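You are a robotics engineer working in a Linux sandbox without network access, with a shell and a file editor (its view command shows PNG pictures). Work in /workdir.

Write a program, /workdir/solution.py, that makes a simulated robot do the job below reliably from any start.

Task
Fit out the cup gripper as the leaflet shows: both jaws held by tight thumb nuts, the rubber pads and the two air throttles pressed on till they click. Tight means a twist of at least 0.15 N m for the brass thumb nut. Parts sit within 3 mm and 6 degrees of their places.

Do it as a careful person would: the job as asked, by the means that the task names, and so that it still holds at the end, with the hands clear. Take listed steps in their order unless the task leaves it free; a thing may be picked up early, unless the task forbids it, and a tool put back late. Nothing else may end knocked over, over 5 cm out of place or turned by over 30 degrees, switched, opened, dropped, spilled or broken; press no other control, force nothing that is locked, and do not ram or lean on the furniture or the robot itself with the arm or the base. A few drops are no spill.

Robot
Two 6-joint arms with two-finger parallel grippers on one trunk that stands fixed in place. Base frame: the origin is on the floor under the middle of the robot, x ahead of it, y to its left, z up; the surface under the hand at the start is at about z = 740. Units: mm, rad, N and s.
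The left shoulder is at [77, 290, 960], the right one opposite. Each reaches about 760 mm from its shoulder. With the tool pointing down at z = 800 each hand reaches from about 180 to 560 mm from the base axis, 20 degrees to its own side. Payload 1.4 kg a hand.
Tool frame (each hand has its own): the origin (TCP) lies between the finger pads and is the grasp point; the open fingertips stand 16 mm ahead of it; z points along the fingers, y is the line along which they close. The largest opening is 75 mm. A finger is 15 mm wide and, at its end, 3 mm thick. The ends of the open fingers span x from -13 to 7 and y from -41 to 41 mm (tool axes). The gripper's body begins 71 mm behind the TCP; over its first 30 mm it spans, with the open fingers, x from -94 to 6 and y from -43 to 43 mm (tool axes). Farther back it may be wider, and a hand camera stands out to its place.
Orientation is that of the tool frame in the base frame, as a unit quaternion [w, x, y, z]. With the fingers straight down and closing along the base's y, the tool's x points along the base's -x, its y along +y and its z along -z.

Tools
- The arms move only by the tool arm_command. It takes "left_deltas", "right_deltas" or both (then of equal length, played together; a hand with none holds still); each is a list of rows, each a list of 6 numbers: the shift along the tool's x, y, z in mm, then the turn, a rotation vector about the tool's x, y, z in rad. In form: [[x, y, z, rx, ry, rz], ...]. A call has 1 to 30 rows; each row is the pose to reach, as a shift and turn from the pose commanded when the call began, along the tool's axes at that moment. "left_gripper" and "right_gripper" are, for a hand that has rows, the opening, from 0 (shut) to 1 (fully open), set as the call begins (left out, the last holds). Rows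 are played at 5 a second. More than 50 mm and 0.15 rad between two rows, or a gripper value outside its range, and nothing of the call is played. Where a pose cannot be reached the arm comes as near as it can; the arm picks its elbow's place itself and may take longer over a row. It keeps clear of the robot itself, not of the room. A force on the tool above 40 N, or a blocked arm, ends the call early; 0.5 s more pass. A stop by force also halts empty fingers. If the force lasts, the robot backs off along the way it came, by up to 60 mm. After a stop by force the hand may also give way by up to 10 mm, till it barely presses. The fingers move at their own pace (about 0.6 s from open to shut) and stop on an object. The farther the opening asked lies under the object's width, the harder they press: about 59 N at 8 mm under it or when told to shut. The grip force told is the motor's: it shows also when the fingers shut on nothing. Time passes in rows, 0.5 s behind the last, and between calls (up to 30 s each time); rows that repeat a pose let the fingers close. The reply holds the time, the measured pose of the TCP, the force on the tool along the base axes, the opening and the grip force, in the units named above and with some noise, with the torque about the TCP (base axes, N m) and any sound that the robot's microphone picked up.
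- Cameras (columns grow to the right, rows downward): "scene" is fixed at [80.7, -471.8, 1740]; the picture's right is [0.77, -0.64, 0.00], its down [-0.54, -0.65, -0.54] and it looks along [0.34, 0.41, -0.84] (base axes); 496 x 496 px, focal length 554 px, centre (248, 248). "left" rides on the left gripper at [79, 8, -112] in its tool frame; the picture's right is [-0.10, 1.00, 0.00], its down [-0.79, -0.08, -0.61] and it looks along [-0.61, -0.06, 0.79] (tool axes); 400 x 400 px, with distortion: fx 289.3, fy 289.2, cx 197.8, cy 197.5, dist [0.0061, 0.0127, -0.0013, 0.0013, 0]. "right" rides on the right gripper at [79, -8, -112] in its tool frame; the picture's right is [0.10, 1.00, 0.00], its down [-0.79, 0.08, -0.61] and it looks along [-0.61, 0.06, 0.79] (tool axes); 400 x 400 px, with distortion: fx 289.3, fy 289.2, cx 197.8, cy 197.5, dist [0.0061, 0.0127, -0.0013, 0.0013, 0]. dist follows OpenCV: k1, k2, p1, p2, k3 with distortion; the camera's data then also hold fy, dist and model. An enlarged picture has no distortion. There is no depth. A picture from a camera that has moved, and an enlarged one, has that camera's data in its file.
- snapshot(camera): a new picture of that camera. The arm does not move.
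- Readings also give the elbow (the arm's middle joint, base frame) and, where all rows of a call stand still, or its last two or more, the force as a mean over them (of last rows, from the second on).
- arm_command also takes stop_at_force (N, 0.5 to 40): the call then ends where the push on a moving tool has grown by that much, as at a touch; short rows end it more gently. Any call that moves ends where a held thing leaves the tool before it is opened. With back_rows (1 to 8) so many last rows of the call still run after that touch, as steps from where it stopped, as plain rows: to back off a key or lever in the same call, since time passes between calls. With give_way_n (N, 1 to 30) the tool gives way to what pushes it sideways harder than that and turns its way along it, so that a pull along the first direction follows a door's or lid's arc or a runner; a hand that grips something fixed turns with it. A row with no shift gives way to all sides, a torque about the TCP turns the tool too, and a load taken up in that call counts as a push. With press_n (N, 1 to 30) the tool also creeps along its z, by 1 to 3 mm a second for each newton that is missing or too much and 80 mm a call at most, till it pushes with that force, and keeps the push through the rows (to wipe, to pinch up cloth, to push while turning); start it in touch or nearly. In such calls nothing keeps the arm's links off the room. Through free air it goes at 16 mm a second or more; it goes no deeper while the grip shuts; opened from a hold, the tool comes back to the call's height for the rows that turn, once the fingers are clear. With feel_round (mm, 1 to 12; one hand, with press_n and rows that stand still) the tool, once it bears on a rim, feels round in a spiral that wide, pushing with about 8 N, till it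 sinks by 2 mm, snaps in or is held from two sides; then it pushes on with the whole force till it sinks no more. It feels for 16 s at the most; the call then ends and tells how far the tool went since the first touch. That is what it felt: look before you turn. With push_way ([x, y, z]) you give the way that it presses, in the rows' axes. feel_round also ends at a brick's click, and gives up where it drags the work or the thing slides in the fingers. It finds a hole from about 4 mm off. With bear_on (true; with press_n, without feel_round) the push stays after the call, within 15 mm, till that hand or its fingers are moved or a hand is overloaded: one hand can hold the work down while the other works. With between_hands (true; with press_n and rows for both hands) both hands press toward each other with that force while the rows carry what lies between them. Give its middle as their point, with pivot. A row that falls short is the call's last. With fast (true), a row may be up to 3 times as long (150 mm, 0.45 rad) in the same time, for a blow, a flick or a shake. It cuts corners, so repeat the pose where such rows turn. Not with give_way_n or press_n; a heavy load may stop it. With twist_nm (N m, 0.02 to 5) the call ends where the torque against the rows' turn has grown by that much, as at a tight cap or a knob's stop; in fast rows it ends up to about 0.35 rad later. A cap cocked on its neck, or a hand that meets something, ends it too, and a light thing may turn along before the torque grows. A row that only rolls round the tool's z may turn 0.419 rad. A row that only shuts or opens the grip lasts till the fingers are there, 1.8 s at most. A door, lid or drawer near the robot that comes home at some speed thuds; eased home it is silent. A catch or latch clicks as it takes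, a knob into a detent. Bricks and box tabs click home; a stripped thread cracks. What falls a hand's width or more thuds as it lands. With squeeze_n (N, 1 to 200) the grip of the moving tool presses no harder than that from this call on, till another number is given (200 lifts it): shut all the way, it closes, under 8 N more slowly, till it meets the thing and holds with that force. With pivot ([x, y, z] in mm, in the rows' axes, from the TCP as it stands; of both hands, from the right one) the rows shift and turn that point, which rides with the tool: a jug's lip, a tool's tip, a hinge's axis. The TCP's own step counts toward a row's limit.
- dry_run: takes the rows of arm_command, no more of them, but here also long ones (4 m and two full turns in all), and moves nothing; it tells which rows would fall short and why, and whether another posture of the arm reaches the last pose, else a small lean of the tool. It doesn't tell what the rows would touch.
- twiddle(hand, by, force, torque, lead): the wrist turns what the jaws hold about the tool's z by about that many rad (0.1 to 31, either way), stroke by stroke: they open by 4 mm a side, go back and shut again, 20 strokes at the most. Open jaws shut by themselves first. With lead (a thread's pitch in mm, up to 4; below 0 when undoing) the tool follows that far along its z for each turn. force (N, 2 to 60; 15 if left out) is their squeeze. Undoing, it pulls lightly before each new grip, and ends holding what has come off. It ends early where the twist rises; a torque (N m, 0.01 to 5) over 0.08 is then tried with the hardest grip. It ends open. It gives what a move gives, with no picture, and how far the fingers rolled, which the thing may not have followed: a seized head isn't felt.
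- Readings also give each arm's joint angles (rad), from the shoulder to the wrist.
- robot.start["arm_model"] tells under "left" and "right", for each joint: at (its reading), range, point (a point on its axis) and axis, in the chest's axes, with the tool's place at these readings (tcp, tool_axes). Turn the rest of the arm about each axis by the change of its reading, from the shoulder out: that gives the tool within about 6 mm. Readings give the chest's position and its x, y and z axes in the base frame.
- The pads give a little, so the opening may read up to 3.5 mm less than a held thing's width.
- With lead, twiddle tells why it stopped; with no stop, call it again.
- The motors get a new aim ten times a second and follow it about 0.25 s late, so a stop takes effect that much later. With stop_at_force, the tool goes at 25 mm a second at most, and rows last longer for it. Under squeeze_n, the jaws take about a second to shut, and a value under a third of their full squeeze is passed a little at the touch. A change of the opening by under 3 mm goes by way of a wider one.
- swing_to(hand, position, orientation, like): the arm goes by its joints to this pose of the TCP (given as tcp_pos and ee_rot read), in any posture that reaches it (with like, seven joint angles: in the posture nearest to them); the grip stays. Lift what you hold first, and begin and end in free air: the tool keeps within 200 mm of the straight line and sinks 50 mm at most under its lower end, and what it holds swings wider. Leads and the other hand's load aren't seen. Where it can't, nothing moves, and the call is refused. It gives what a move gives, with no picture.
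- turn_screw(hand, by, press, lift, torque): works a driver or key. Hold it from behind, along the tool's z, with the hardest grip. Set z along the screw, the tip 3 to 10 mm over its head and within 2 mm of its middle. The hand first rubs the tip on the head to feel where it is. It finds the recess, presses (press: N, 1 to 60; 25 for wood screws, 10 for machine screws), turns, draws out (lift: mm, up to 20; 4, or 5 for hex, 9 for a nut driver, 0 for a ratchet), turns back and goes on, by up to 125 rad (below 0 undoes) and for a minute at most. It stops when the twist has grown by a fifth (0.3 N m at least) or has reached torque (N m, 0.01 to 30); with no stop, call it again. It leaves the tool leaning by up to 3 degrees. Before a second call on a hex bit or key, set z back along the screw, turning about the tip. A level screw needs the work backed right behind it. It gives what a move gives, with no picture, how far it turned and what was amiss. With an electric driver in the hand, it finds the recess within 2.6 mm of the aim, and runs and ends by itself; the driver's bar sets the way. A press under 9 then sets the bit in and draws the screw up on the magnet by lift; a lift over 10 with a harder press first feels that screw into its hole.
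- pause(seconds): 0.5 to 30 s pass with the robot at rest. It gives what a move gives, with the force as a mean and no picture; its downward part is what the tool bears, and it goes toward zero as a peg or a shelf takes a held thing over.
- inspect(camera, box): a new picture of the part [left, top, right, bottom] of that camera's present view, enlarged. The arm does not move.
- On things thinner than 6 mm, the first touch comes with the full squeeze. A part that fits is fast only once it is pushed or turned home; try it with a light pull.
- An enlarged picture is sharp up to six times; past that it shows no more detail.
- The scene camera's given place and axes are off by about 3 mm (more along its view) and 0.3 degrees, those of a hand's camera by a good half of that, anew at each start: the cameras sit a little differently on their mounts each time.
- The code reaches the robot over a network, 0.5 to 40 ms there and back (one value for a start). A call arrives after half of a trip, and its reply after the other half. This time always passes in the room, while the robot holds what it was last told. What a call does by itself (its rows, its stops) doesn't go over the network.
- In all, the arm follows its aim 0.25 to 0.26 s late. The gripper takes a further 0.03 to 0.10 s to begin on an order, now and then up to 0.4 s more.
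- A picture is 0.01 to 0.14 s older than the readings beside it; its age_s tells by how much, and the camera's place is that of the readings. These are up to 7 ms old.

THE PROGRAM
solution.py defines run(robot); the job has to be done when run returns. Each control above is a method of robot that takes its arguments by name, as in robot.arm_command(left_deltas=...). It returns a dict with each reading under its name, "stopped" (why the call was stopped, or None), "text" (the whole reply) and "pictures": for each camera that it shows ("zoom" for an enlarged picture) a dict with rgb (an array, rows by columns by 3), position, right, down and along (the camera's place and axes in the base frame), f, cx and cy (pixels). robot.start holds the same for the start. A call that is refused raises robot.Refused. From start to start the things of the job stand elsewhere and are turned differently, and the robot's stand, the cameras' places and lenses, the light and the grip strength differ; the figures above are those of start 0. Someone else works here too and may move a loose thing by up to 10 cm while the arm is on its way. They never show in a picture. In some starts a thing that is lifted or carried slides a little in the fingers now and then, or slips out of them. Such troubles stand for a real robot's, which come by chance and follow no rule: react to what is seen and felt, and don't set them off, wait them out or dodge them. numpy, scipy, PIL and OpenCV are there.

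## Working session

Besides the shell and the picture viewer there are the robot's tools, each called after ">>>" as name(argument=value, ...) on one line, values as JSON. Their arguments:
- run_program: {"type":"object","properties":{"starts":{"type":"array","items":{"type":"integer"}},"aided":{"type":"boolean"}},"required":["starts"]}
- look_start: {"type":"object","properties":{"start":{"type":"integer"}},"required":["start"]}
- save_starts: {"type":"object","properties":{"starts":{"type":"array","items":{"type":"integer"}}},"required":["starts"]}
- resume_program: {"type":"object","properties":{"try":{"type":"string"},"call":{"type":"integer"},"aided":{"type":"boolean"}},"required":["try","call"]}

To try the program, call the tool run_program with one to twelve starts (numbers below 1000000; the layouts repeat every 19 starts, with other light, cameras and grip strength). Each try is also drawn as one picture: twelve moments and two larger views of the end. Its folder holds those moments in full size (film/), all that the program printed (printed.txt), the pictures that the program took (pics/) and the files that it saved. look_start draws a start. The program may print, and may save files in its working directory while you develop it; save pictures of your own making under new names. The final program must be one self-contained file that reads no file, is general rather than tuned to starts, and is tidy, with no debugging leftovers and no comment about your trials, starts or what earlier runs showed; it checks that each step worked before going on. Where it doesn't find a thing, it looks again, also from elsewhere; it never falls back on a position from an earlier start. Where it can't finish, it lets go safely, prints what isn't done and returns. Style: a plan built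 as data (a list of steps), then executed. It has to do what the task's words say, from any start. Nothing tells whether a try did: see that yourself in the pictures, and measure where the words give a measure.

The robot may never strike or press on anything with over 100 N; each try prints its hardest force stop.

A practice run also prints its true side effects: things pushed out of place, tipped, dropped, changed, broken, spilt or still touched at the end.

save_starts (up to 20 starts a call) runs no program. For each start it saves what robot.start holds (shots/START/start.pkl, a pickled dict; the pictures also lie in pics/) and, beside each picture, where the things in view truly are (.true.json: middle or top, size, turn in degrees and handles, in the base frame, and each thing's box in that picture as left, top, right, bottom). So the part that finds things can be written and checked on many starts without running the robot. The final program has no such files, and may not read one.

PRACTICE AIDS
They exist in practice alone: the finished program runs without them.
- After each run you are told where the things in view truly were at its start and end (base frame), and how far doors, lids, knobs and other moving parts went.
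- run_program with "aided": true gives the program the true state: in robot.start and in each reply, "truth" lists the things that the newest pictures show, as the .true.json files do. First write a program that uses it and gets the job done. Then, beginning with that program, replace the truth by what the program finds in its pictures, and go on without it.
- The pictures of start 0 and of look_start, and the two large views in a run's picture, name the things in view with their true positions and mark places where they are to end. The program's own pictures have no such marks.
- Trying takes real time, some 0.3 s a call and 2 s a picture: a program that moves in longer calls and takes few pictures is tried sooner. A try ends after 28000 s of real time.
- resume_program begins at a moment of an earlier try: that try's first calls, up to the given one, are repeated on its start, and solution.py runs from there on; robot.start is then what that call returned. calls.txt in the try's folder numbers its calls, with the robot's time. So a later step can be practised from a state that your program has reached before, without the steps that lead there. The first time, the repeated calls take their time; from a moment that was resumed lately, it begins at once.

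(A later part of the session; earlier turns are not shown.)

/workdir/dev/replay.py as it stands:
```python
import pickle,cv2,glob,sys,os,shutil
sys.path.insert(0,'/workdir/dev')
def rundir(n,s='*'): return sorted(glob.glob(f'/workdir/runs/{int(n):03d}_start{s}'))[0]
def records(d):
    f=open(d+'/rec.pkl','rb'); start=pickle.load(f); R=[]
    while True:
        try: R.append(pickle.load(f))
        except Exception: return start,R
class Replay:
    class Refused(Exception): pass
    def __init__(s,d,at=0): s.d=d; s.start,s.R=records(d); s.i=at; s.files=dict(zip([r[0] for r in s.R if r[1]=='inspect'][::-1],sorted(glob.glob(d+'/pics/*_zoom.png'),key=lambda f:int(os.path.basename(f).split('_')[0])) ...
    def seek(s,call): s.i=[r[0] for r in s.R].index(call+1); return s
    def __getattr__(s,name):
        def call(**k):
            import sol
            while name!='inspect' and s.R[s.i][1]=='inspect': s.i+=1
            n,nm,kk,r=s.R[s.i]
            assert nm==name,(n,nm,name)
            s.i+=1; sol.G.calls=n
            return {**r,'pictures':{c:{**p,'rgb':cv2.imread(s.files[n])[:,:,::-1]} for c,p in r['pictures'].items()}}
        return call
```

```bash
cd /workdir && cat src/f_skills.py src/g_plan.py
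```

```text
# ---------------------------------------------------------------- handling parts

IN_HAND = (2, 0.7, 2, 0.01, 0.06, 0.02)     # how far a part may be from where it was gripped
DOUBT = 2.2                                 # how well a part's size in a picture tells its distance
NUDGE = 3.5                                 # the force that slips a part down its pin


def pick(bench, part, leg):
    """Closes in on a part, looking at it again at each stage, and lifts it. False if it has moved."""
    arm, kind = leg.arm, part.kind
    bench.use(arm)
    part.pose, arm.opening = leg.start, leg.width + PLAY
    arm.travel(arm.backed(part.pose @ leg.grip, part.height + 8), wait=True)
    for stage in range(4):
        if not bench.locate(arm, part, 10 if stage else 18, 0.45):
            arm.move(arm.backed(arm.pose, 30))
            return False
        miss = (part.pose @ leg.grip - arm.pose)[:3, 3]
        note('pick', stage, 'miss', miss, 'part', to_row(part.pose)); obs(arm, part)  #DBG
        if np.abs(miss).max() < 1.6:
            break
        if not arm.reaches(part.pose @ leg.grip):
            arm.snags.append(arm.solve(arm.aim))
            raise Setback(f'the {kind.name} is out of reach from this side')
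        arm.move(part.pose @ leg.grip, pace=0.35, settle=True)
    arm.grip(0.0)
    note('gripped', arm.read('width'), arm.read('grasp_force'))  #DBG
    if not -4.5 < arm.read('width') - leg.width < 2.5:
        raise Setback(f'the fingers did not close on the {kind.name}')
    bench.forget(part)
    held = inv(arm.pose) @ part.pose
    arm.held, arm.span = Thing(kind.solids, shift(y=-(held @ leg.grip @ PINCH)[Y, 3]) @ held, kind), leg.width
    arm.move(arm.raised(arm.pose, 25), pace=0.4)
    check_grip(arm, [arm.look(arm.load.points, 8)], [])
    return True


def check_grip(arm, views, screens):
    """Measures how the held part sits between the fingers."""
    if arm.empty:
        raise Setback(f'the {arm.held.kind.name} has slipped out of the fingers')
    scene, pinch = (views, [arm.load], [arm.hand, *screens]), arm.pose @ PINCH
    kept = match(*scene, np.multiply(IN_HAND, 0.03), 0.4, pinch)
    slid = (search if kept.quality < 0.33 else match)(*scene, IN_HAND, 5, pinch)
    found = slid if slid.quality - 0.06 * slid.surprise > kept.quality else kept
    note('held', kept.quality, slid.quality, to_row(inv(arm.load.pose) @ found.motion @ arm.load.pose) * SC)  #DBG
    if found.quality < 0.33 and found.count > 15:
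        raise Setback(f'the {arm.held.kind.name} does not sit in the fingers as it was taken')
    arm.held.pose = inv(arm.pose) @ found.motion @ arm.load.pose


def comes_away(arm):
    """Pulls lightly at the held part; where it stays put, the hand eases off again."""
    start = arm.pose
    arm.move(arm.raised(start, 25), pace=0.3, wait=True)
    note('pull', (arm.pose - start)[:3, 3], arm.read('force'))  #DBG
    if (arm.pose - start)[Z, 3] > 6:
        return True
    arm.move(start, pace=0.3)
    return False


def let_go(arm):
    """Opens the fingers, draws the hand up and returns the part."""
    part, arm.held = arm.load, None
    arm.grip(arm.span + PLAY)
    arm.move(arm.backed(arm.pose, part.height + 5), pace=0.4, wait=True)
    return part


def set_down(bench, arm, spot):
    """Puts the held part on the table; returns it, unless it was left to tip over."""
    goal = spot @ inv(arm.held.pose)
    arm.travel(arm.raised(goal, 20), wait=True)
    with contextlib.suppress(Setback):
        check_grip(arm, [arm.look(arm.load.points, 8)], [])
    arm.move(shift(z=-3) @ spot @ inv(arm.held.pose), pace=0.2, settle=True)
    note('set down', to_row(arm.load.pose), arm.read('force'))  #DBG
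    part = let_go(arm)
    if lean(part.pose) > 0.15:
        bench.forget(part)
        return None
    part.pose = shift(*part.centre[:2], TABLE) @ turn(Z, heading(part.pose)) @ shift(*-part.middle[:2])
    bench.loose.append(part)
    return part


def fetch(bench, kind, seat):
    """Gets a part into a hand that can put it on the seat; returns that last leg of its way."""
    part = None
    for _ in range(8):
        part = part or bench.find(kind)
        leg = plan_leg(bench, part, seat)
        if not leg.final:
            bench.scan(bench.look_over(apply(leg.end, part.middle), 400))
            leg = plan_leg(bench, part, seat)
        if not pick(bench, part, leg):
            part = None
        elif leg.final:
            return leg
        else:
            part = set_down(bench, leg.arm, leg.end)
    raise Setback(f'the {kind.name} could not be picked up')


def take_bearings(bench, arm, point, screens, margin=35):
    """Corrects the arm's pose against the fixture; returns a whole view and one round a point."""
    views = [arm.look(), arm.look(point[None], margin)]
    screens = [arm.hand, *screens, *(part for part in bench.fitted.values() if part not in bench.fast)]
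    found = search(views, [bench.fixture, *bench.fast], screens, (3, 3, 3, 0.006, 0.006, 0.006), 4, shift(*point))
    note('bearings', round(found.quality, 2), found.count, apply(found.motion, point) - point, to_row(found.motion)[3:] * 1e3)  #DBG
    if found.quality < 0.4 or found.surprise > 5:
        raise Setback('the cup gripper does not show as it should')
    arm.skew = inv(found.motion) @ arm.skew
    for view in views:
        view.place(arm.pose @ arm.mount)
    return views


def off_seat(arm, part, seat, doubt):
    """How far a part is beside its seat and above it, if its distance from the camera is that doubtful."""
    offset, ray = (part.pose - seat)[:3, 3], unit(part.centre - (arm.pose @ arm.mount)[:3, 3])
    offset -= ray * np.clip(offset[:2] @ ray[:2] / (ray[:2] @ ray[:2]), -doubt, doubt)
    return norm(offset[:2]), offset[Z]


def sight(bench, arm, seat, doubt=0.0):
    """Looks at the held part and its seat; returns how far it is beside the seat, and above it."""
    views = take_bearings(bench, arm, (arm.pose @ PINCH)[:3, 3] - 8 * UP, [arm.load])
    check_grip(arm, views[1:] if arm.held.kind.round else views, bench.fitted.values())
    note('sight', to_row(inv(seat) @ arm.load.pose) * SC, 'F', arm.read('force'))  #DBG
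    return off_seat(arm, arm.load, seat, doubt)


def lower(arm, seat, heights, forces, circle=0.0):
    """Lowers the held part through heights over its seat, pressing, circling and shaking a little."""
    heights, forces, circle = np.broadcast_arrays(heights, forces, circle)
    rows = []
    for row, (height, force, radius) in enumerate(zip(heights, forces, circle)):
        goal = seat @ shift(radius * np.cos(row), radius * np.sin(row), height) @ inv(arm.held.pose)
        rows.append(arm.pressing(goal, -force * UP) + SHAKE / 2 * (-1) ** row * (row < len(heights) - 1))
    arm.play(rows)
    note('lower', heights[-1], forces[-1], to_row(inv(seat) @ arm.load.pose) * SC, 'F', arm.read('force'))  #DBG


def line_up(bench, arm, seat):
    """Brings the held part to just above the pin that it goes on."""
    sight(bench, arm, seat)
    if not arm.reaches(seat @ inv(arm.held.pose)):
        raise Setback(f'the {arm.held.kind.name} has slid too far in the fingers')
    for _ in range(2):
        arm.move(seat @ shift(z=arm.held.kind.entry + 6) @ inv(arm.held.pose), pace=0.25, settle=True)
        if sight(bench, arm, seat)[0] < 2:
            break


def slip_on(bench, arm, seat):
    """Lowers the held part down its pin; False where it does not go as far as it should."""
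    rest, height = arm.held.kind.rest, (arm.load.pose - seat)[Z, 3]
    for circle in (0.0, 2.0, 3.5):
        share = np.linspace(0, 1, 9 + int(max(height - rest, 0) / 2 + 3 * circle))
        lower(arm, seat, height + share * (rest - 2 - height), NUDGE * share ** 4, circle * np.sin(np.pi * share))
        if arm.clicked:
            return True
        beside, height = sight(bench, arm, seat, DOUBT)
        if beside > 4 or (beside < 1.8 and height < rest):
            return beside < 4
    return False


def straddle(bench, arm, pose, opening, height):
    """Brings the open fingers down from a height to a pose astride something on the fixture."""
    bench.use(arm)
    arm.opening = opening
    go = arm.move if norm((arm.pose - pose)[:2, 3]) < 25 and not arm.adrift else arm.travel
    go(arm.raised(pose, height), wait=True)
    take_bearings(bench, arm, (pose @ PINCH)[:3, 3], [])
    arm.move(pose, pace=0.3, settle=True)


def bring(bench, step, seat):
    """Puts the step's part on its pin, still held; returns the arm and the seat as spun for it."""
    kind, part = step.kind, bench.fitted.get(step.name)
    if part:
        leg = plan_hold(bench, kind, part.pose, [thing for thing in bench.built if thing is not part])
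        arm, seat = leg.arm, seat @ turn(Z, heading(inv(seat) @ leg.end) * kind.round)
        straddle(bench, arm, leg.start @ leg.grip, kind.width + PLAY, part.height + 8)
        arm.grip(0.0)
        arm.held, arm.span = Thing(kind.solids, inv(arm.pose) @ leg.start, kind), kind.width
        del bench.fitted[step.name]
    else:
        leg = fetch(bench, kind, seat)
        arm, seat = leg.arm, leg.end
        arm.travel(arm.raised(seat @ inv(arm.held.pose), kind.entry + 14), wait=True)
        line_up(bench, arm, seat)
    for _ in range(3):
        if slip_on(bench, arm, seat) or not comes_away(arm):
            return arm, seat
        line_up(bench, arm, seat)
    raise Setback(f'the {kind.name} does not go on')


def measure(bench, arm, views, part, spread, poses):
    """Finds a part on the fixture anew, near one of some poses."""
    screens = [arm.hand, *(thing for thing in bench.built if thing is not part)]
    seen = best_match(views, [Thing(part.solids, pose) for pose in poses], screens, 5, 0.45, spread)
    if seen is None:
        raise Setback(f'the {part.kind.name} is not where it was put')
    part.pose = seen.pose


def leave(bench, arm, seat, force, spread, tolerance):
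    """Stops pressing with that force, lets go of the part, and checks that it sits on its seat."""
    lower(arm, seat, 0, np.linspace(force - 1, 0, int(force)))
    part = let_go(arm)
    part.pose = seat
    measure(bench, arm, take_bearings(bench, arm, seat[:3, 3] + 12 * UP, [part]), part, spread, [seat])
    note('seated', to_row(inv(seat) @ part.pose) * SC)  #DBG
    if norm(off_seat(arm, part, seat, DOUBT)) > tolerance:
        raise Setback(f'the {part.kind.name} does not sit right')
    return part


# ---------------------------------------------------------------- jaws, pads and throttles

ON_PIN = (0.7, 0.7, 3, 0.02, 0.02, 0.01)    # how far fitted parts may be from where they belong
ON_SLIDER = (0.5, 0.7, 0.7, 0.003, 0.003, 0.05)
ON_STUD = (0.3, 0.3, 3, 0.003, 0.003, 0.003)
LONGEST_LEAD = 100.0                        # an aim farther beyond the hand counts as a blocked arm


def seat_jaw(bench, step, seat):
    """Sets a jaw on its slider's stud and dowel."""
    bench.fitted[step.name] = leave(bench, *bring(bench, step, seat), NUDGE, ON_SLIDER, 2.0)


def measure_jaw(bench, arm, views, jaw, seat):
    """Finds anew how far a jaw is turned about the stud with that seat for a nut; returns the angle."""
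    askew = heading(inv(seat) @ jaw.pose)
    poses = seat @ shift(z=-JAW_HEIGHT) @ turn(Z, [askew, 0.04, -0.04])
    measure(bench, arm, views, jaw, ON_SLIDER, poses)
    return heading(inv(seat) @ jaw.pose)


def straighten(bench, jaw, seat):
    """Takes a loose jaw by its outer pin and turns it till it is seen to be in line."""
    x, y = PINS[-1]
    pin = jaw.pose @ shift(x, y if jaw.kind is LEFT_JAW else -y, JAW_HEIGHT)
    leg = plan_hold(bench, PAD, pin, bench.built)
    arm = leg.arm
    straddle(bench, arm, leg.end @ leg.grip, PAD.width + PLAY, 25)
    arm.grip(5)
    for _ in range(6):
        askew = measure_jaw(bench, arm, take_bearings(bench, arm, jaw.centre, [], 50), jaw, seat)
        note('askew', askew * 1e3)  #DBG
        if abs(askew) < ASKEW / 3:
            break
        arm.move(seat @ turn(Z, -0.8 * askew) @ inv(seat) @ arm.true(arm.aim), settle=True)
    arm.grip(PAD.width + PLAY)
    arm.move(arm.raised(arm.pose, 25), pace=0.4)


def press_on(bench, step, seat):
    """Presses a pad or a throttle on, ever harder, till it clicks."""
    arm, seat = bring(bench, step, seat)
    give = norm((arm.frames(arm.pressing(arm.pose, -UP))[-1] - arm.reading)[:3, 3])
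    force, most = NUDGE, min(16.0, LONGEST_LEAD / give)
    while not arm.clicked and force < most:
        lower(arm, seat, 0, np.minimum(force + np.linspace(0.6, 3, 5), most))
        force = min(force + 3, most)
    bench.fitted[step.name] = leave(bench, arm, seat, force, ON_PIN, 3.0 if arm.clicked else 1.2)
    bench.fast.append(bench.fitted[step.name])


# ---------------------------------------------------------------- thumb nuts

LEAD = 1.0 / (2 * np.pi)                    # how far the thread goes down in one rad
TIGHT = 420.0                               # N mm: well over what is asked, as the wrist's friction counts too
SNUG = 1.0                                  # the gap under a nut from which on it is turned with a firm grip
ASKEW = 0.018                               # a jaw that is turned by more than this is set straight
LIGHT_GRIP, LET_GO = NUT.width - 2.6, NUT.width + 9


def swing(stroke, start, end, opening, gap):
    """Sets the fingers and swings the hand round a nut. Open, it rises on the way and settles at the end."""
    arm, free = stroke.arm, opening > NUT.width
    phase = np.linspace(0, 2 * np.pi, int(5 + 4 * abs(end - start)))
    spins = start + (end - start) * (phase - np.sin(phase)) / (2 * np.pi)
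    heights = gap + free * (1 + 3 * (1 - np.cos(phase)))
    arm.opening = opening
    arm.play(arm.angles(stroke.seat @ turn(Z, spins) @ shift(z=heights) @ stroke.grip), settle=free, fast=True)
    note('swing', end, arm.read('torque'), arm.read('force'), arm.read('width'), arm.read('grasp_force'), to_row(inv(stroke.seat @ turn(Z, end) @ shift(z=gap)) @ arm.pose @ inv(stroke.grip)) * SC)  #DBG


def start_nut(bench, step, seat):
    """Sets a nut on the stud and gives it a first turn, so that the thread takes."""
    arm, spun = bring(bench, step, seat)
    gap, grip = (arm.load.pose - seat)[Z, 3], inv(arm.held.pose)
    lower(arm, spun, gap, np.linspace(NUDGE - 1, 0, 3))
    end = np.clip(swing_range(arm, NUT, spun, grip, [])[0], -1.4, -0.4)
    swing(Stroke(arm, spun, grip, 0, end / 2, end), 0, end, 0, gap - 3)
    if comes_away(arm):
        raise Setback('the thread has not taken the thumb nut')
    nut = let_go(arm)
    nut.pose = seat @ shift(z=gap)
    return nut


def gauge(bench, stroke, nut, jaw):
    """Looks at a nut and the jaw under it; returns the gap between them."""
    stroke.arm.rest()
    views = take_bearings(bench, stroke.arm, nut.centre, [])
    measure(bench, stroke.arm, views[1:], nut, ON_STUD, [nut.pose])
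    gap = (nut.pose - stroke.seat)[Z, 3]
    nut.pose = stroke.seat @ shift(z=gap)
    measure_jaw(bench, stroke.arm, views, jaw, stroke.seat)
    note('GAP', gap, 'jaw', to_row(inv(stroke.seat) @ jaw.pose) * SC)  #DBG
    return gap


def run_down(bench, stroke, nut, jaw):
    """Turns a nut with a light grip, stroke by stroke, till it is seen to be nearly down."""
    straddle(bench, stroke.arm, nut.pose @ shift(z=1) @ turn(Z, stroke.middle) @ stroke.grip, LET_GO + 6, 20)
    for _ in range(8):
        gap = gauge(bench, stroke, nut, jaw)
        if gap < SNUG:
            return
        strokes = int(min(gap - SNUG / 2, 2.5) / LEAD / (stroke.start - stroke.end))
        spins = [stroke.middle, stroke.end, *(stroke.start, stroke.end) * strokes, stroke.middle]
        for start, end in zip(spins, spins[1:]):
            gap -= LEAD * max(start - end, 0)
            swing(stroke, start, end, LIGHT_GRIP if start > end else LET_GO, gap)
        nut.pose = stroke.seat @ shift(z=gap)
    raise Setback('the thumb nut does not run down')


def tighten(stroke):
    """Turns a nut by small steps with a firm grip till the soft wrist is wound up by a tight twist."""
    arm, end = stroke.arm, max(stroke.end, stroke.middle - 0.75)
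    for _ in range(18):
        arm.grip(0.0)
        if not -3 < arm.read('width') - NUT.width < 0.6:
            raise Setback('the fingers did not close on the thumb nut')
        twists = [0.0]  #DBG
        for spin in np.linspace(stroke.middle, end, 7)[1:]:
            goal = stroke.seat @ turn(Z, spin) @ shift(z=1.5) @ stroke.grip
            arm.play([arm.angles(goal)])
            twists.append(heading(arm.pose @ inv(goal)) * 10)  #DBG
            if tight := heading(arm.pose @ inv(goal)) * STIFFNESS[-1] > TIGHT:
                break
        note('twists', np.array(twists), 'read', arm.read('torque')[Z], 'z', (arm.pose - goal)[Z, 3] + 1.5)  #DBG
        arm.grip(LET_GO)
        swing(stroke, spin, stroke.middle, LET_GO, 0.5)
        if tight:
            return
    raise Setback('the thumb nut does not get tight')


def screw_on(bench, step, seat):
    """Runs a thumb nut down its stud and tightens it, with the jaw under it in line."""
    if step.name not in bench.fitted:
        bench.fitted[step.name] = start_nut(bench, step, seat)
    nut, jaw, stroke = bench.fitted[step.name], bench.fitted[step.jaw], plan_stroke(bench, seat)
    note('stroke', stroke.arm.side, np.arccos(-stroke.grip[2, 2]), stroke.start, stroke.end)  #DBG
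    run_down(bench, stroke, nut, jaw)
    for _ in range(3):
        if abs(heading(inv(seat) @ jaw.pose)) > ASKEW:
            straighten(bench, jaw, seat)
            run_down(bench, stroke, nut, jaw)
    checkpoint(bench, 'near', stroke=stroke)  #DBG
    tighten(stroke)
    if gauge(bench, stroke, nut, jaw) > 1.2 * SNUG:
        raise Setback('the thumb nut has jammed above the jaw')
    stroke.arm.move(stroke.arm.raised(stroke.arm.pose, 20), pace=0.4)
    bench.fast += [jaw, nut]


# ---------------------------------------------------------------- after a setback

def free_hands(bench):
    """Sets down what a hand still holds, and lifts the hands clear of the work."""
    for arm in bench.arms:
        if arm.held and arm.empty:
            bench.forget(arm.load)
            arm.held = None
        if arm.held and not arm.clicked and comes_away(arm):
            arm.move(arm.aloft(arm.pose), pace=0.4)
            things = bench.built + bench.loose
            up = arm.load.pose[Z, :3] if lean(arm.load.pose) > 0.3 else UP
            spots = free_spots(arm.held, things) @ tipped(arm.held, up)
            set_down(bench, arm, spots[effort(arm, spots @ inv(arm.held.pose), arm.span, things).argmin()])
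        arm.held = None
        arm.grip(max(arm.opening, 40.0))
        arm.move(arm.aloft(arm.pose), pace=0.4)


def withdraw(bench):
    free_hands(bench)
    for arm in bench.arms:
        arm.park()


def look_at_seat(bench, step, seat):
    """Notes whether the step's part has been left on its pin."""
    bench.fitted.pop(step.name, None)
    arm = bench.arms[int(seat[Y, 3] < 0)]
    bench.look_from_above(arm, seat[:3, 3], (250, 0.6, 0))
    options = [Thing(step.kind.solids, seat @ shift(z=z), step.kind) for z in np.arange(0, step.kind.entry, 5)]
    views = take_bearings(bench, arm, seat[:3, 3] + 15 * UP, options[:1], 50)
    part = best_match(views, options, [arm.hand, *bench.built], 5, 0.54, (1, 1, 3, 0.03, 0.03, 0.05))
    note('on seat', part and to_row(inv(seat) @ part.pose) * SC)  #DBG
    if part:
        bench.fitted[step.name] = part


# ---------------------------------------------------------------- the job

# A step fits a part of a kind at a place on the fixture; a pad's place is given on its jaw.
Step = namedtuple('Step', 'name skill kind place jaw', defaults=[None])
PLAN = [
    Step('left jaw', seat_jaw, LEFT_JAW, (STUD_X, SLIDER_Y, SLIDER_TOP)),
    Step('right jaw', seat_jaw, RIGHT_JAW, (STUD_X, -SLIDER_Y, SLIDER_TOP)),
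    Step('left thumb nut', screw_on, NUT, (STUD_X, SLIDER_Y, SLIDER_TOP + JAW_HEIGHT), 'left jaw'),
    Step('right thumb nut', screw_on, NUT, (STUD_X, -SLIDER_Y, SLIDER_TOP + JAW_HEIGHT), 'right jaw'),
    Step('right inner pad', press_on, PAD, (PINS[0][X], -PINS[0][Y], JAW_HEIGHT), 'right jaw'),
    Step('right outer pad', press_on, PAD, (PINS[1][X], -PINS[1][Y], JAW_HEIGHT), 'right jaw'),
    Step('left inner pad', press_on, PAD, (*PINS[0], JAW_HEIGHT), 'left jaw'),
    Step('left outer pad', press_on, PAD, (*PINS[1], JAW_HEIGHT), 'left jaw'),
    Step('blue throttle', press_on, BLUE_THROTTLE, (PORT_X, SLIDER_Y, PORT_SEAT)),
    Step('red throttle', press_on, RED_THROTTLE, (PORT_X, -SLIDER_Y, PORT_SEAT)),
]
PATIENCE = 9                                # setbacks that a step may have; a dead end counts as three


def persist(robot, bench, action):
    """Runs an action, freeing the hands and trying again after each setback; True if it got done."""
    setbacks = 0
    while setbacks < PATIENCE:
        try:
            if setbacks:
                free_hands(bench)
            action(setbacks > 0)
            return True
        except (Setback, robot.Refused) as setback:
            print(f'Setback: {setback}')
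            setbacks += 3 if isinstance(setback, DeadEnd) else 1
            note('SETBACK', setback, [(f.name, f.lineno) for f in traceback.extract_tb(setback.__traceback__)][2:])  #DBG
    return False


def carry_out(bench, step, again):
    checkpoint(bench, 'begin ' + step.name)  #DBG
    seat = (bench.fitted[step.jaw] if step.kind is PAD else bench.fixture).pose @ shift(*step.place)
    if again:
        look_at_seat(bench, step, seat)
    for arm in bench.arms:
        arm.clicked &= step.name in bench.fitted
    step.skill(bench, step, seat)


def run(robot):
    bench, left = Bench(robot, PLAN), list(PLAN)
    if persist(robot, bench, lambda again: bench.survey()):
        while left and persist(robot, bench, lambda again: carry_out(bench, left[0], again)):
            left.pop(0)
    checkpoint(bench, 'end')  #DBG
    persist(robot, bench, lambda again: withdraw(bench))
    print('Not done: ' + ', '.join(step.name for step in left) if left else 'The cup gripper is fitted out.')
```

```bash
cd /workdir && cat src/c_vision.py; cat dev/hooks.py; cat build.sh
```

```text
# ---------------------------------------------------------------- seeing

class View:
    """A picture and the pose of the camera that took it."""

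    def __init__(self, picture, pose):
        self.image = cv2.GaussianBlur(np.asarray(picture['rgb'], np.float32), (0, 0), 0.7)
        self.size, self.focal = len(self.image), picture['f']
        self.middle = np.array([picture['cx'], picture['cy']]) - 0.5
        self.place(pose)

    def place(self, pose):
        self.axes, self.eye = pose[:3, :3], pose[:3, 3]

    def local(self, points):
        return (points - self.eye) @ self.axes

    def pixels(self, points):
        local = self.local(points)
        return self.middle + self.focal * local[..., :2] / np.maximum(local[..., 2:], 1)

    def rays(self, pixels):
        return unit(np.insert((pixels - self.middle) / self.focal, 2, 1, axis=-1) @ self.axes.T)

    def on_level(self, pixels, z):
        """Where the rays through pixels meet the height z."""
        rays = self.rays(pixels)
        return self.eye + rays * (z - self.eye[2]) / np.minimum(rays[..., 2:], -1e-3)

    def shows(self, points, screens, border=3):
        pixels = self.pixels(points)
        shown = ((pixels > border) & (pixels < self.size - 1 - border)).all(1) & (self.local(points)[:, 2] > 20)
        for screen in screens:
            shown[shown] = ~screen.hides(self.eye, points[shown], 0.3)
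        return shown

    def sample(self, pixels):
        pixels = pixels.astype(np.float32)
        return cv2.remap(self.image, pixels[..., 0], pixels[..., 1], cv2.INTER_LINEAR,
                         borderMode=cv2.BORDER_REPLICATE)

    def cover(self, things, colours=None):
        """A mask of the pixels in which the things show, or their solids of some colours."""
        mask = np.zeros((self.size, self.size), np.uint8)
        for thing in things:
            for solid in thing.solids:
                if colours is None or solid.colour in colours:
                    corners = self.pixels(apply(thing.pose, solid.corners)).clip(-2e4, 2e4)
                    cv2.fillConvexPoly(mask, cv2.convexHull(corners.round().astype(np.int32)), 1)
        return mask

    def covered(self, patch, parts, margin=10):
        """Which pixels of a patch lie on one of the parts of its colour, or within a margin round it."""
        gaps = cv2.distanceTransform(1 - self.cover(parts, [patch.colour]), cv2.DIST_L2, 3)
        return gaps[patch.pixels[:, Y], patch.pixels[:, X]] < margin * self.focal / (self.eye[Z] - TABLE)

    def window(self, image, point, reach, size):
        """A view of `reach` round a point, cut from an image that goes with this view."""
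        scale = size / 2 / reach * self.local(point)[Z] / self.focal
        offset = size / 2 - scale * self.pixels(point)
        window = copy.copy(self)
        window.size, window.focal, window.middle = size, scale * self.focal, scale * self.middle + offset
        window.image = cv2.warpAffine(image, np.c_[scale * np.eye(2), offset], (size, size))
        return window

    def patches(self, screens, anywhere=()):
        """Yields the patches that stand out from the table; those of some colours also on the screens."""
        def free(colours):
            return cv2.dilate(self.cover(screens, colours), np.ones((9, 9))) == 0

        level, beside = np.log(self.image + 12), free(None)
        table = level[beside & on_bench(self.on_level(np.mgrid[:self.size, :self.size].T, TABLE))]
        if not len(table):
            return
        red, green, blue = np.moveaxis(level - np.median(table, 0), -1, 0)
        warm, yellow = red - green, green - blue
        grey = (np.abs(warm) < 0.25) & (np.abs(yellow) < 0.25)
        masks = [('orange', (warm > 0.5) & (yellow > 0.25)), ('red', (warm > 0.4) & (yellow < 0.25)),
                 ('brass', (warm < 0.5) & (yellow > 0.35) & (yellow > 1.6 * warm)),
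                 ('blue', yellow + warm < -0.55), ('dark', grey & (green < -0.9))]
        if 'dark' in anywhere:              # a fallen jaw may catch the light
            masks.append(('dark', grey & (green < np.where(beside, -0.4, -0.6))))
        for colour, mask in masks:
            scope = free((colour, None)) if colour in anywhere else beside
            mask = cv2.morphologyEx((mask & scope).astype(np.uint8), cv2.MORPH_OPEN, np.ones((2, 2)))
            labels = mask * cv2.connectedComponents(cv2.dilate(mask, np.ones((5, 5))))[1]
            for label in np.flatnonzero(np.bincount(labels.ravel())[1:] > 12) + 1:
                yield Patch(colour, np.argwhere(labels == label)[:, ::-1], scope)


Patch = namedtuple('Patch', 'colour pixels scope')      # the scope is the mask in which it was sought


def on_bench(points):
    """Whether points lie over the part of the table that the arms can work on."""
    return (points[..., X] > 190) & (np.hypot(points[..., X] - 60, np.abs(points[..., Y]) - 300) < 790)


def tint(rgb, colour):
    """A measure that is higher on things of that colour than beside them."""
    red, green, blue = np.moveaxis(rgb, -1, 0)
    total = red + green + blue + 30
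    if colour == 'dark':
        return -np.log(total) / 1.2
    if colour == 'blue':
        return np.clip((blue - red) / total / 0.25, 0, 1)
    if colour == 'brass':
        return np.clip(((green - blue) / total - 0.07) / 0.12, 0, 1)
    return np.clip(((red - green) / total - 0.1) / 0.2, 0, 1)


def find_edges(view, things, screens, reach):
    """Seeks the picture's edge within `reach` pixels of each outline point of the things.

    Returns the points, their normals in the picture, the edges' places along them, and weights.
    """
    found = []
    for thing in things:
        outline = thing.outline(view.eye)
        shown = view.shows(outline[0], [other for other in (*things, *screens) if other is not thing])
        found.append([column[shown] for column in outline])
    points, normals, colours = (np.concatenate(column) for column in zip(*found))
    pixels, normals = view.pixels(points), unit((normals @ view.axes)[:, :2])
    if not len(points):
        return points, normals, np.zeros(0), np.zeros(0)
    steps = np.arange(-int(reach) - 3, int(reach) + 3.1, 0.5)
    lines = pixels[:, None] + steps[:, None] * normals[:, None]
    aside = (normals[:, ::-1] * (1, -1))[:, None]
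    profile = sum(view.sample(lines + k * aside) for k in (-1, 0, 1)) / 3
    slope, steps = norm(profile[:, 6:-2] - profile[:, 2:-6], axis=2), steps[4:-4]
    weight = np.minimum(slope / 40, 1)
    for colour in set(colours) - {'any'}:
        rows = colours == colour
        level, dark = tint(profile[rows], colour), tint(profile[rows], 'dark')
        shaded = np.clip(2 - profile[rows][:, :-8].sum(2) / 35, 0, 1)      # deep shade has no colour to tell
        drop = np.maximum(level[:, :-8] - level[:, 8:], shaded * (dark[:, :-8] - dark[:, 8:]))
        weight[rows] = np.clip(drop / 0.4, 0, 1) * np.minimum(slope[rows] / 15, 1)
    score, rows = weight * np.sqrt(slope), np.arange(len(points))
    score[:, 1:-1] *= (slope[:, 1:-1] >= slope[:, :-2]) & (slope[:, 1:-1] > slope[:, 2:])
    # Edges are preferred near the one slide of the whole outline that most of them agree on.
    slides = np.mgrid[-1:1:21j, -1:1:21j].reshape(2, -1)
    slides = slides[:, norm(slides, axis=0) <= 1]
    columns = np.searchsorted(steps, reach * normals @ slides - 0.25).clip(0, len(steps) - 1)
    votes = gaussian_filter1d(score, 1 + reach / 4)[rows[:, None], columns].sum(0)
    agreed = reach * normals @ slides[:, np.argmax(votes * (1 - 0.25 * dot(slides.T, slides.T)))]
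    best = (score * np.exp(-((steps - agreed[:, None]) / max(2, reach / 2)) ** 2))[:, 1:-1].argmax(1) + 1
    a, b, c = (slope[rows, best + k] for k in (-1, 0, 1))
    offset = steps[best] + 0.5 * np.clip(0.5 * (a - c) / np.minimum(a - 2 * b + c, -1e-6), -1, 1)
    return points, normals, dot(pixels, normals) + offset, weight[rows, best] * (score[rows, best] > 0)


Match = namedtuple('Match', 'motion quality count surprise')


def match(views, things, screens, spread, reach, frame=None, motion=np.eye(4)):
    """Finds the rigid motion that lays the things' outlines on the edges in the views.

    `spread` is how far the things may be off (three shifts and three turns in `frame`, or about
    the first thing's middle) and `reach` how far from the outlines edges are sought at first.
    The quality of the match is the share of the outline that has an edge under it in the end,
    its surprise the motion measured in spreads.
    """
    frame = things[0].pose @ shift(*things[0].middle) if frame is None else frame
    stiffness = 1 / np.square(spread)
    scales = [view.focal / norm(frame[:3, 3] - view.eye) for view in views]
    row, hits = to_row(inv(frame) @ motion @ frame), []
    finest = 0.6 if things[0].solids is NUT_SOLIDS else 0.3          # a knurl's outline is wavy
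    for span in np.geomspace(reach, finest, 2 + int(2.2 * np.log(reach / finest))):
        moved = [Thing(thing.solids, motion @ thing.pose) for thing in things]
        spans = [max(2.0, span * scale) for scale in scales]
        edges = [find_edges(view, moved, screens, s) for view, s in zip(views, spans)]
        undo = inv(motion)
        for tolerance in (4, 2, 1, 1):
            matrix, pull, hits = np.diag(stiffness), -stiffness * row, []
            for view, s, (points, normals, places, weights) in zip(views, spans, edges):
                points = apply(motion @ undo, points)
                local, miss = view.local(points), (places - dot(view.pixels(points), normals)) / (0.35 * s)
                rate = np.c_[normals, -dot(normals, local[:, :2]) / local[:, 2]] @ view.axes.T @ frame[:3, :3]
                rate *= view.focal / local[:, 2:] / (0.35 * s)
                rate = np.c_[rate, np.cross(apply(inv(frame), points) - row[:3], rate)]
                trust = weights / (1 + (miss / tolerance) ** 2) ** 2
                matrix, pull = matrix + rate.T @ (rate * trust[:, None]), pull + rate.T @ (trust * miss)
                hits += list((np.abs(miss) < 1.7) & (weights > 0.15))
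            row = row + np.linalg.solve(matrix, pull)
            motion = frame @ from_row(row) @ inv(frame)
    sketch(views, things, screens, motion, hits, row)  #DBG
    return Match(motion, sum(hits) / max(len(hits), 20), len(hits), np.abs(row / spread).max())


def search(views, things, screens, spread, reach, frame=None):
    """Matches things and, while the outcome is doubtful, starts again from there and from round about."""
    best = match(views, things, screens, spread, reach, frame)
    around = [shift(*step * reach * axis) for axis in views[0].axes.T[:2] for step in (1.6, -1.6)]
    for start in (None, *around, None):
        if best.quality < (0.8 if start is None else 0.6):
            found = match(views, things, screens, spread, reach, frame, best.motion if start is None else start)
            best = found if found.quality > best.quality + 0.02 else best
    return best


STANDING = (5, 5, 3, 0.015, 0.015, 0.1)     # how far a loose part may be from where it seems to be
FALLEN = (4, 4, 4, 0.12, 0.12, 0.12)


def best_match(views, options, screens, reach, quality, spread=None, least=30, insist=False):
    """Moves each option to where it matches and sorts them, best first; returns the best that is good enough."""
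    scores, good = {}, []
    for option in options:
        leeway = spread or (STANDING if lean(option.pose) < 0.1 else FALLEN)
        found = (search if insist else match)(views, [option], screens, leeway, reach)
        option.pose = found.motion @ option.pose
        scores[option] = (found.quality - 0.4) * np.sqrt(found.count)
        if found.quality > quality and found.count >= least and found.surprise < 5:
            good.append(option)
            if insist and found.quality > 0.82:
                break
    options.sort(key=lambda option: -scores.get(option, -np.inf))
    return max(good, key=scores.get, default=None)


def contest(views, options, screens, quality, least):
    """Matches options in rounds, the better ones going on; returns the winner if it is good enough."""
    for reach in (6, 5, 3, 3, 2):
        best = best_match(views, options, screens, reach, quality, least=least)
        options = options[:1 + len(options) // 3]
    return best


def attitudes(kind, fallen):
    """Groups of the ways in which a part may be turned, standing or also fallen over."""
    yaws = turn(Z, np.arange(0, 2 * np.pi, np.pi / 24))
    if kind.round:
        tumbles = [turn(X, np.pi), *yaws[::4] @ turn(X, np.pi / 2)]
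        return [[attitude] for attitude in [np.eye(4)] + tumbles * fallen]
    tumbles = [turn(Y, [-0.25, 0, 0.25]) @ turn(X, roll) for roll in np.arange(0.2, 2 * np.pi, np.pi / 7)]
    return [(half[:, None] @ tumble).reshape(-1, 4, 4)
            for tumble in [np.eye(4)] + tumbles * fallen for half in np.split(yaws, 2)]


def guesses(kind, view, patch, level, fallen):
    """The poses, resting at a level, in which a part of that kind covers a patch best."""
    part = Thing(kind.solids, np.eye(4))
    point = view.on_level(patch.pixels.mean(0), level + 10)
    area = on_bench(point) * len(patch.pixels) * (view.local(point)[Z] / view.focal) ** 2
    if not (70 < area < 1500 if kind.round else 1000 < area < 12000):
        return []
    evidence = -patch.scope.astype(np.float32)
    evidence[patch.pixels[:, Y], patch.pixels[:, X]] = 4 if kind.round else 1
    window = view.window(evidence, point, 1.7 * part.radius, 100)

    def fit(attitude):
        height = ((part.middle - part.corners) @ attitude[Z, :3]).max()
        centred = attitude @ shift(*-part.middle)
        part.pose = shift(*window.on_level(np.full(2, 50), level + height)) @ centred
        template = window.cover([part], [kind.colour])[18:82, 18:82].astype(np.float32)
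        _, score, _, corner = cv2.minMaxLoc(cv2.matchTemplate(window.image, template, cv2.TM_CCORR))
        return score, shift(*window.on_level(np.add(corner, 32), level + height)) @ centred

    fits = [max(map(fit, group), key=lambda fit: fit[0]) for group in attitudes(kind, fallen)]
    top = max(score for score, _ in fits)
    return [Thing(kind.solids, pose, kind) for score, pose in fits if kind.round or score >= top - 0.4 * abs(top)]




# ======== development hooks ========
import pickle, os, time, traceback, io, re
np.set_printoptions(precision=2, suppress=True, linewidth=220)
SC = np.array([1, 1, 1, 1e3, 1e3, 1e3])
class G: real = {}; calls = 0; clock = 0; log = None; rec = None; nsk = 0; sketch = True; out = '.'
def note(*a):
    if G.log is None: G.log = open(G.out + '/notes.txt', 'w')
    print(f'[{G.calls} {G.clock:.0f}s]', *[round(float(x), 3) if isinstance(x, (float, np.floating)) else x for x in a], file=G.log, flush=True)
def sounds(arm): return {k: v for k, v in arm.reply.items() if not re.match('left_|right_|chest|left joints|right joints|pictures|text|truth|clock|stop', k)}
def sketch(views, things, screens, motion, hits, row):
    if not G.sketch: return
    moved = [Thing(t.solids, motion @ t.pose) for t in things]; ims = []
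    for v in views:
        im = cv2.resize((255 * (v.image / 255.) ** 0.7).astype(np.uint8), None, fx=1.5, fy=1.5, interpolation=cv2.INTER_CUBIC)
        s = max(2, 0.3 * v.focal / norm(moved[0].centre - v.eye))
        P, n, d, w = find_edges(v, moved, screens, s); uv = v.pixels(P); r = d - dot(uv, n)
        for p, ri, wi in zip(uv, r, w): cv2.circle(im, tuple(np.round(((p + .5) * 1.5 - .5) * 16).astype(int).tolist()), 18, (0, 255, 0) if abs(ri) < .6 * s and wi > .15 else (255, 0, 255), -1, cv2.LINE_AA, 4)
        im = np.ascontiguousarray(im[::-1, ::-1])
        cv2.putText(im, f'{G.calls} q{sum(hits) / max(len(hits), 20):.2f} n{len(hits)} {(row * SC).round(1).tolist()}', (4, 20), 0, .55, (0, 255, 255), 1); ims.append(im)
    os.makedirs(G.out + '/sk', exist_ok=True); G.nsk += 1
    cv2.imwrite(f'{G.out}/sk/{G.calls:04d}_{G.nsk:04d}.jpg', np.hstack(ims)[:, :, ::-1])
class Tap:
    def __init__(s, robot):
        s.r = robot; s.start = robot.start; s.Refused = robot.Refused; G.rec = open('rec.pkl', 'wb'); pickle.dump(dict(robot.start), G.rec)
    def __getattr__(s, name):
        def call(**k):
            t = time.time(); r = getattr(s.r, name)(**k); G.real[name] = G.real.get(name, 0) + time.time() - t; G.calls += 1; G.clock = r.get('clock', G.clock)
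            pickle.dump((G.calls, name, k, {**r, 'pictures': {c: {a: b for a, b in p.items() if a != 'rgb'} for c, p in r.get('pictures', {}).items()}}), G.rec); G.rec.flush()
            return r
        return call
class Pk(pickle.Pickler):
    def persistent_id(s, o):
        if type(o).__name__ in ('Tap', 'Replay'): return 'robot'
        if isinstance(o, Kind): return 'kind:' + o.name
        if type(o).__name__ == 'function' and globals().get(o.__name__) is o: return 'cls:' + o.__name__
        if isinstance(o, type) and globals().get(o.__name__) is o and o.__module__ == Thing.__module__: return 'cls:' + o.__name__
def unpk(path, robot):
    class U(pickle.Unpickler):
        def persistent_load(s, i): return robot if i == 'robot' else next(k for k in KINDS if k.name == i[5:]) if i[:5] == 'kind:' else globals()[i[4:]]
    return U(open(path, 'rb')).load()
def obs(arm, part):
    with open(G.out + '/obs.pkl', 'ab') as f: pickle.dump((G.calls, arm.sign, arm.solve(arm.reading), part.kind.name, apply(inv(arm.pose), part.centre), part.middle[2]), f)
_match, _vinit = match, View.__init__
def _v(s, picture, pose): _vinit(s, picture, pose); s.call = G.calls
View.__init__ = _v
def match(views, things, screens, spread, reach, frame=None, *start):
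    sk, G.sketch = G.sketch, G.sketch and not start
    m = _match(views, things, screens, spread, reach, frame, *start); G.sketch = sk
    if start:
        if m.quality > G.q + .02: note('search', G.q, '->', m.quality); G.q = m.quality; sketch(views, things, screens, m.motion, [m.quality] * max(20, m.count), np.zeros(6))
    else: G.q = m.quality
    if G.rec and not start:
        nm = lambda t: (next((k.name for k in KINDS if k.solids is t.solids), None) or (t.kind.name if t.kind else 'fixture' if len(t.solids) > 12 else round(2 * (t.solids[1].corners[0, 1] - FINGER[0, 2]), 2)), t.pose)
        with open('matches.pkl', 'ab') as f: pickle.dump(dict(views=[(v.call, v.focal, v.middle, v.axes, v.eye) for v in views], things=[nm(t) for t in things], screens=[nm(t) for t in screens], spread=spread, reach=reach, frame=frame, m=tuple(m), by=[f.name for f in traceback.extract_stack()[-5:-1]]), f)
    return m
def checkpoint(bench, tag, **k):
    note('CHECKPOINT', tag); os.makedirs(G.out + '/ck', exist_ok=True)
    try: Pk(open(f'{G.out}/ck/{G.calls}.pkl', 'wb')).dump(dict(bench=bench, tag=tag, **k))
    except Exception as e: note('no checkpoint', repr(e))
_run = run
def run(robot):
    t = time.process_time()
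    try: (globals().get('experiment') or _run)(Tap(robot))
    except Exception: note(traceback.format_exc()); print(traceback.format_exc()[-100:])
    note('cpu', time.process_time() - t, {k: round(v) for k, v in G.real.items()})
#!/bin/bash
# build.sh [final | experiment.py]
cd /workdir
if [ "$1" = final ]; then cat src/?_*.py | grep -v '#DBG$' > solution.py; else cat src/?_*.py dev/hooks.py $1 > solution.py; fi
cat src/?_*.py dev/hooks.py > dev/sol.py
python3 -c "import solution" && wc -l solution.py; rm -rf __pycache__
```

```bash
cd /workdir && ls runs | tail -20; cat dev/sum.sh dev/nuts.sh dev/n.sh dev/ev.sh; cat dev/ed.py; grep -n "HEARD" runs/027_*/notes.txt | grep -i pop | head -20
```

```text
026_start14
026_start17
026_start18
026_start2
026_start6
026_start7
027_start1
027_start22
027_start27
027_start37
027_start43
027_start44
027_start45
027_start46
027_start47
027_start48
027_start49
027_start50
028_start43
029_start45
#!/bin/bash
# sum.sh run [regex]
for d in /workdir/runs/$(printf %03d $1)_*; do echo "== $(basename $d)"; grep CHECKPOINT $d/notes.txt | grep -v near | sed -E 's/\[([0-9]+) ([0-9]+)s\] CHECKPOINT (begin )?(.)[a-z]* ?(.?)[a-z]* ?(.?).*/\4\5\6@\1:\2/' | tr '\n' ' '; echo; grep -E "${2:-SETBACK|Error|trouble|twists|cpu}" $d/notes.txt | cut -c1-230; grep HEARD $d/notes.txt | sed -E 's/\[([0-9]+) .*HEARD /\1:/' | tr '\n' ' '; echo; done
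#!/bin/bash
for d in /workdir/runs/$(printf %03d $1)_*; do printf "== ${d##*start}"; grep -E "GAP|twists|CHECKPOINT near|stroke |SETBACK|begin .* thumb" $d/notes.txt | sed -E 's/ +/ /g; s/\[ /[/g' | awk '{ if ($3=="GAP") {printf "g%.1f/%d ", $4, $NF=="]"?$(NF-1):$NF} else if ($3=="twists") {m=0; for(i=4;i<=NF;i++){v=$i; gsub(/[\[\]]/,"",v); if(v+0>m)m=v+0}; printf "T%.2f(%d) ", m, NF-4} else if ($3=="stroke") {printf "%s %.2f %.1f..%.1f ", $4,$5,$6,$7} else if ($3=="SETBACK") {printf "SB%s ", $1} else if ($4=="near") {printf "NEAR%s ", $1} else {printf "\n %s %s: ", $1, $5}}'; echo; done
#!/bin/bash
# n.sh run start from to [exclude regex]
awk -v a=$3 -v b=$4 '{c=substr($1,2)+0} c>=a&&c<=b' /workdir/runs/$(printf %03d $1)_start$2/notes.txt | grep -vE "${5:-^$}" | sed -E 's/ +/ /g; s/\[ /[/g; s/([0-9]\.[0-9])[0-9]([] ])/\1\2/3g' | cut -c1-200
#!/bin/bash
# ev.sh run start regex [from to]
awk -v a=${4:-0} -v b=${5:-99999} '{c=substr($1,2)+0} c>=a&&c<=b' /workdir/runs/$(printf %03d $1)_start$2/notes.txt | grep -E "$3" | grep -v "on purpose" | sed -E "s/\('carry_out', [0-9]+\), //; s/\('([a-z_]+)', [0-9]+\),?/\1/g; s/; the commanded pose is now the measured one//; s/ +/ /g; s/\[ /[/g; s/([0-9]{2})\.[0-9]*/\1/g; s/([0-9]\.[0-9][0-9])[0-9]+/\1/g" | cut -c1-${W:-170}
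import sys
def ed(f,*pairs):
    import glob
    p=glob.glob(f'/workdir/src/{f}_*.py')[0] if len(f)==1 else f
    s=open(p).read()
    for a,b in zip(pairs[::2],pairs[1::2]):
        assert s.count(a)==1,(f,s.count(a),a)
        s=s.replace(a,b)
    open(p,'w').write(s)
runs/027_start50/notes.txt:318:[466 705s] HEARD pop
```

```bash
cd /workdir && cat dev/fake.py; cat dev/th.py; cat dev/aims.py
```

```text
# smoke test: ideal kinematics, no vision.  fake.py start [experiment.py]
import sys; sys.path.insert(0,'/workdir/dev')
import sol,util
from sol import *
G.log=open('/tmp/notes.txt','w'); G.out='/tmp'; G.sketch=False
class Fake:
    class Refused(Exception): pass
    def __init__(s,i):
        s.start=pickle.load(open(f'/workdir/shots/{i}/start.pkl','rb')); s.r=dict(s.start); s.r['stopped']=None; s.t=0; s.pics=0
    def arm_command(s,**k):
        side='left' if 'left_deltas' in k else 'right'; arm=ARMS[side]; rows=np.array(k[side+'_deltas']); G.calls+=1
        P=np.array([np.eye(4)]+[from_row(r) for r in rows]); st=to_row(inv(P[:-1])@P[1:]); f=3 if k.get('fast') else 1
        assert len(rows)<=30 and norm(st[:,:3],axis=1).max()<50*f and norm(st[:,3:],axis=1).max()<.15*f and 0<=k[side+'_gripper']<=1
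        T=arm.aim@P[-1]; s.r=dict(s.r); s.r[side+'_tcp_pos']=T[:3,3]; s.r[side+'_ee_rot']=np.roll(Rotation.from_matrix(T[:3,:3]).as_quat(),1)
        w=k[side+'_gripper']*75; s.r[side+'_width']=max(w,19.5); s.r[side+'_grasp_force']=min(59,max(0,(20.5-w)*7.4)); s.r['heard']='snap'; s.r[side+'_torque']=[0,0,.35]; G.clock+=.5+.2*len(rows); return s.r
    def swing_to(s,**k): return s.r
    def inspect(s,**k): G.calls+=1; s.pics+=1; return dict(pictures=dict(zoom=s.start['pictures'][k['camera']]))
ARMS={}
_play=Arm.play
def play(s,*a,**k): ARMS[s.side]=s; return _play(s,*a,**k)
Arm.play=play; Arm.pressing=(lambda f:lambda s,p,F:f(s,p,0*F))(Arm.pressing)
def fmatch(views,things,screens,spread,reach,frame=None,*a):
    find_edges(views[0],things,screens,2); return Match(np.eye(4),.9,200,0)
sol.match=fmatch
i=int(sys.argv[1]); R=Fake(i)
FP=pickle.load(open('/workdir/dev/fixposes.pkl','rb'))
names={'left gripper jaw':LEFT_JAW,'right gripper jaw':RIGHT_JAW,'brass thumb nut':NUT,'rubber grip pad':PAD,'blue air throttle':BLUE_THROTTLE,'red air throttle':RED_THROTTLE}
Bench.spot_fixture=lambda s,arm:Thing(fixture_solids(),shift(*FP[i][:2,3],740))
def scan(b,arm,untouched=0):
    if not b.loose and not b.fitted:
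        for t in util.truth(i):
            k=names[t['name']]; p=Thing(k.solids,None,k); p.pose=shift(*t['centre'][:2],740)@turn(Z,0 if k.round else np.radians(t['yaw']+90))@shift(*-p.middle[:2]); b.loose.append(p)
    return []
Bench.scan=scan
Bench.find=lambda b,kind:min([p for p in b.loose if p.kind is kind],key=lambda p:norm(p.centre-b.fixture.centre))
sol.checkpoint=lambda b,tag,**k:print(tag,round(G.clock),end='; ')
if len(sys.argv)>2: exec(open(sys.argv[2]).read(),sol.__dict__); sol.experiment(R)
else: sol._run(R)
print('ok',G.calls,'calls',round(G.clock),'s',R.pics,'pictures')
# th.py run start name from to : truth history
import sys; sys.path.insert(0,'/workdir/dev')
import replay
s,R=replay.records(replay.rundir(sys.argv[1],sys.argv[2])); seen=set()
for n,name,k,r in R:
    for t in r.get('truth',[]):
        if sys.argv[3] in t.get('name',''):
            v=(*[int(x) for x in t['centre']],t.get('yaw'),*[int(x) for x in t.get('size',[])],*[(a,b) for a,b in t.items() if a not in('centre','yaw','size','name','box','boxes','seen_in','camera')])
            if v[:4] not in seen and int(sys.argv[4])<=n<=int(sys.argv[5]): print(n,*v,end=' | ')
            seen.add(v[:4])
print()
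# aims.py run start from to : joint aims (last row) and readings
import sys; sys.path.insert(0,'/workdir/dev')
import sol; from sol import *
import replay
def aims(run,start):
    s,R=replay.records(replay.rundir(run,start))
    class Rb: start=s
    A={k:Arm(Rb,k) for k in ('left','right')}
    for n,name,k,r in R:
        for side,a in A.items():
            if side+'_deltas' in k:
                P=np.array([a.aim@from_row(np.array(x)) for x in k[side+'_deltas']]); a.aim=P[-1]; a.reply=r
                yield n,a,a.solve(P),k,r
                if r['stopped'] or any('out of reach' in q for q in r): a.aim=a.reading
if __name__=='__main__':
    t=0
    for n,a,Q,k,r in aims(sys.argv[1],sys.argv[2]):
        if int(sys.argv[3])<=n<=int(sys.argv[4]): print(n,len(Q),round(r['clock']-t,1),Q[-1],((a.solve(a.reading)-Q[-1])*1e3).round(),[q for q in sounds(a) if 'allow' not in q])
        t=r['clock']
```

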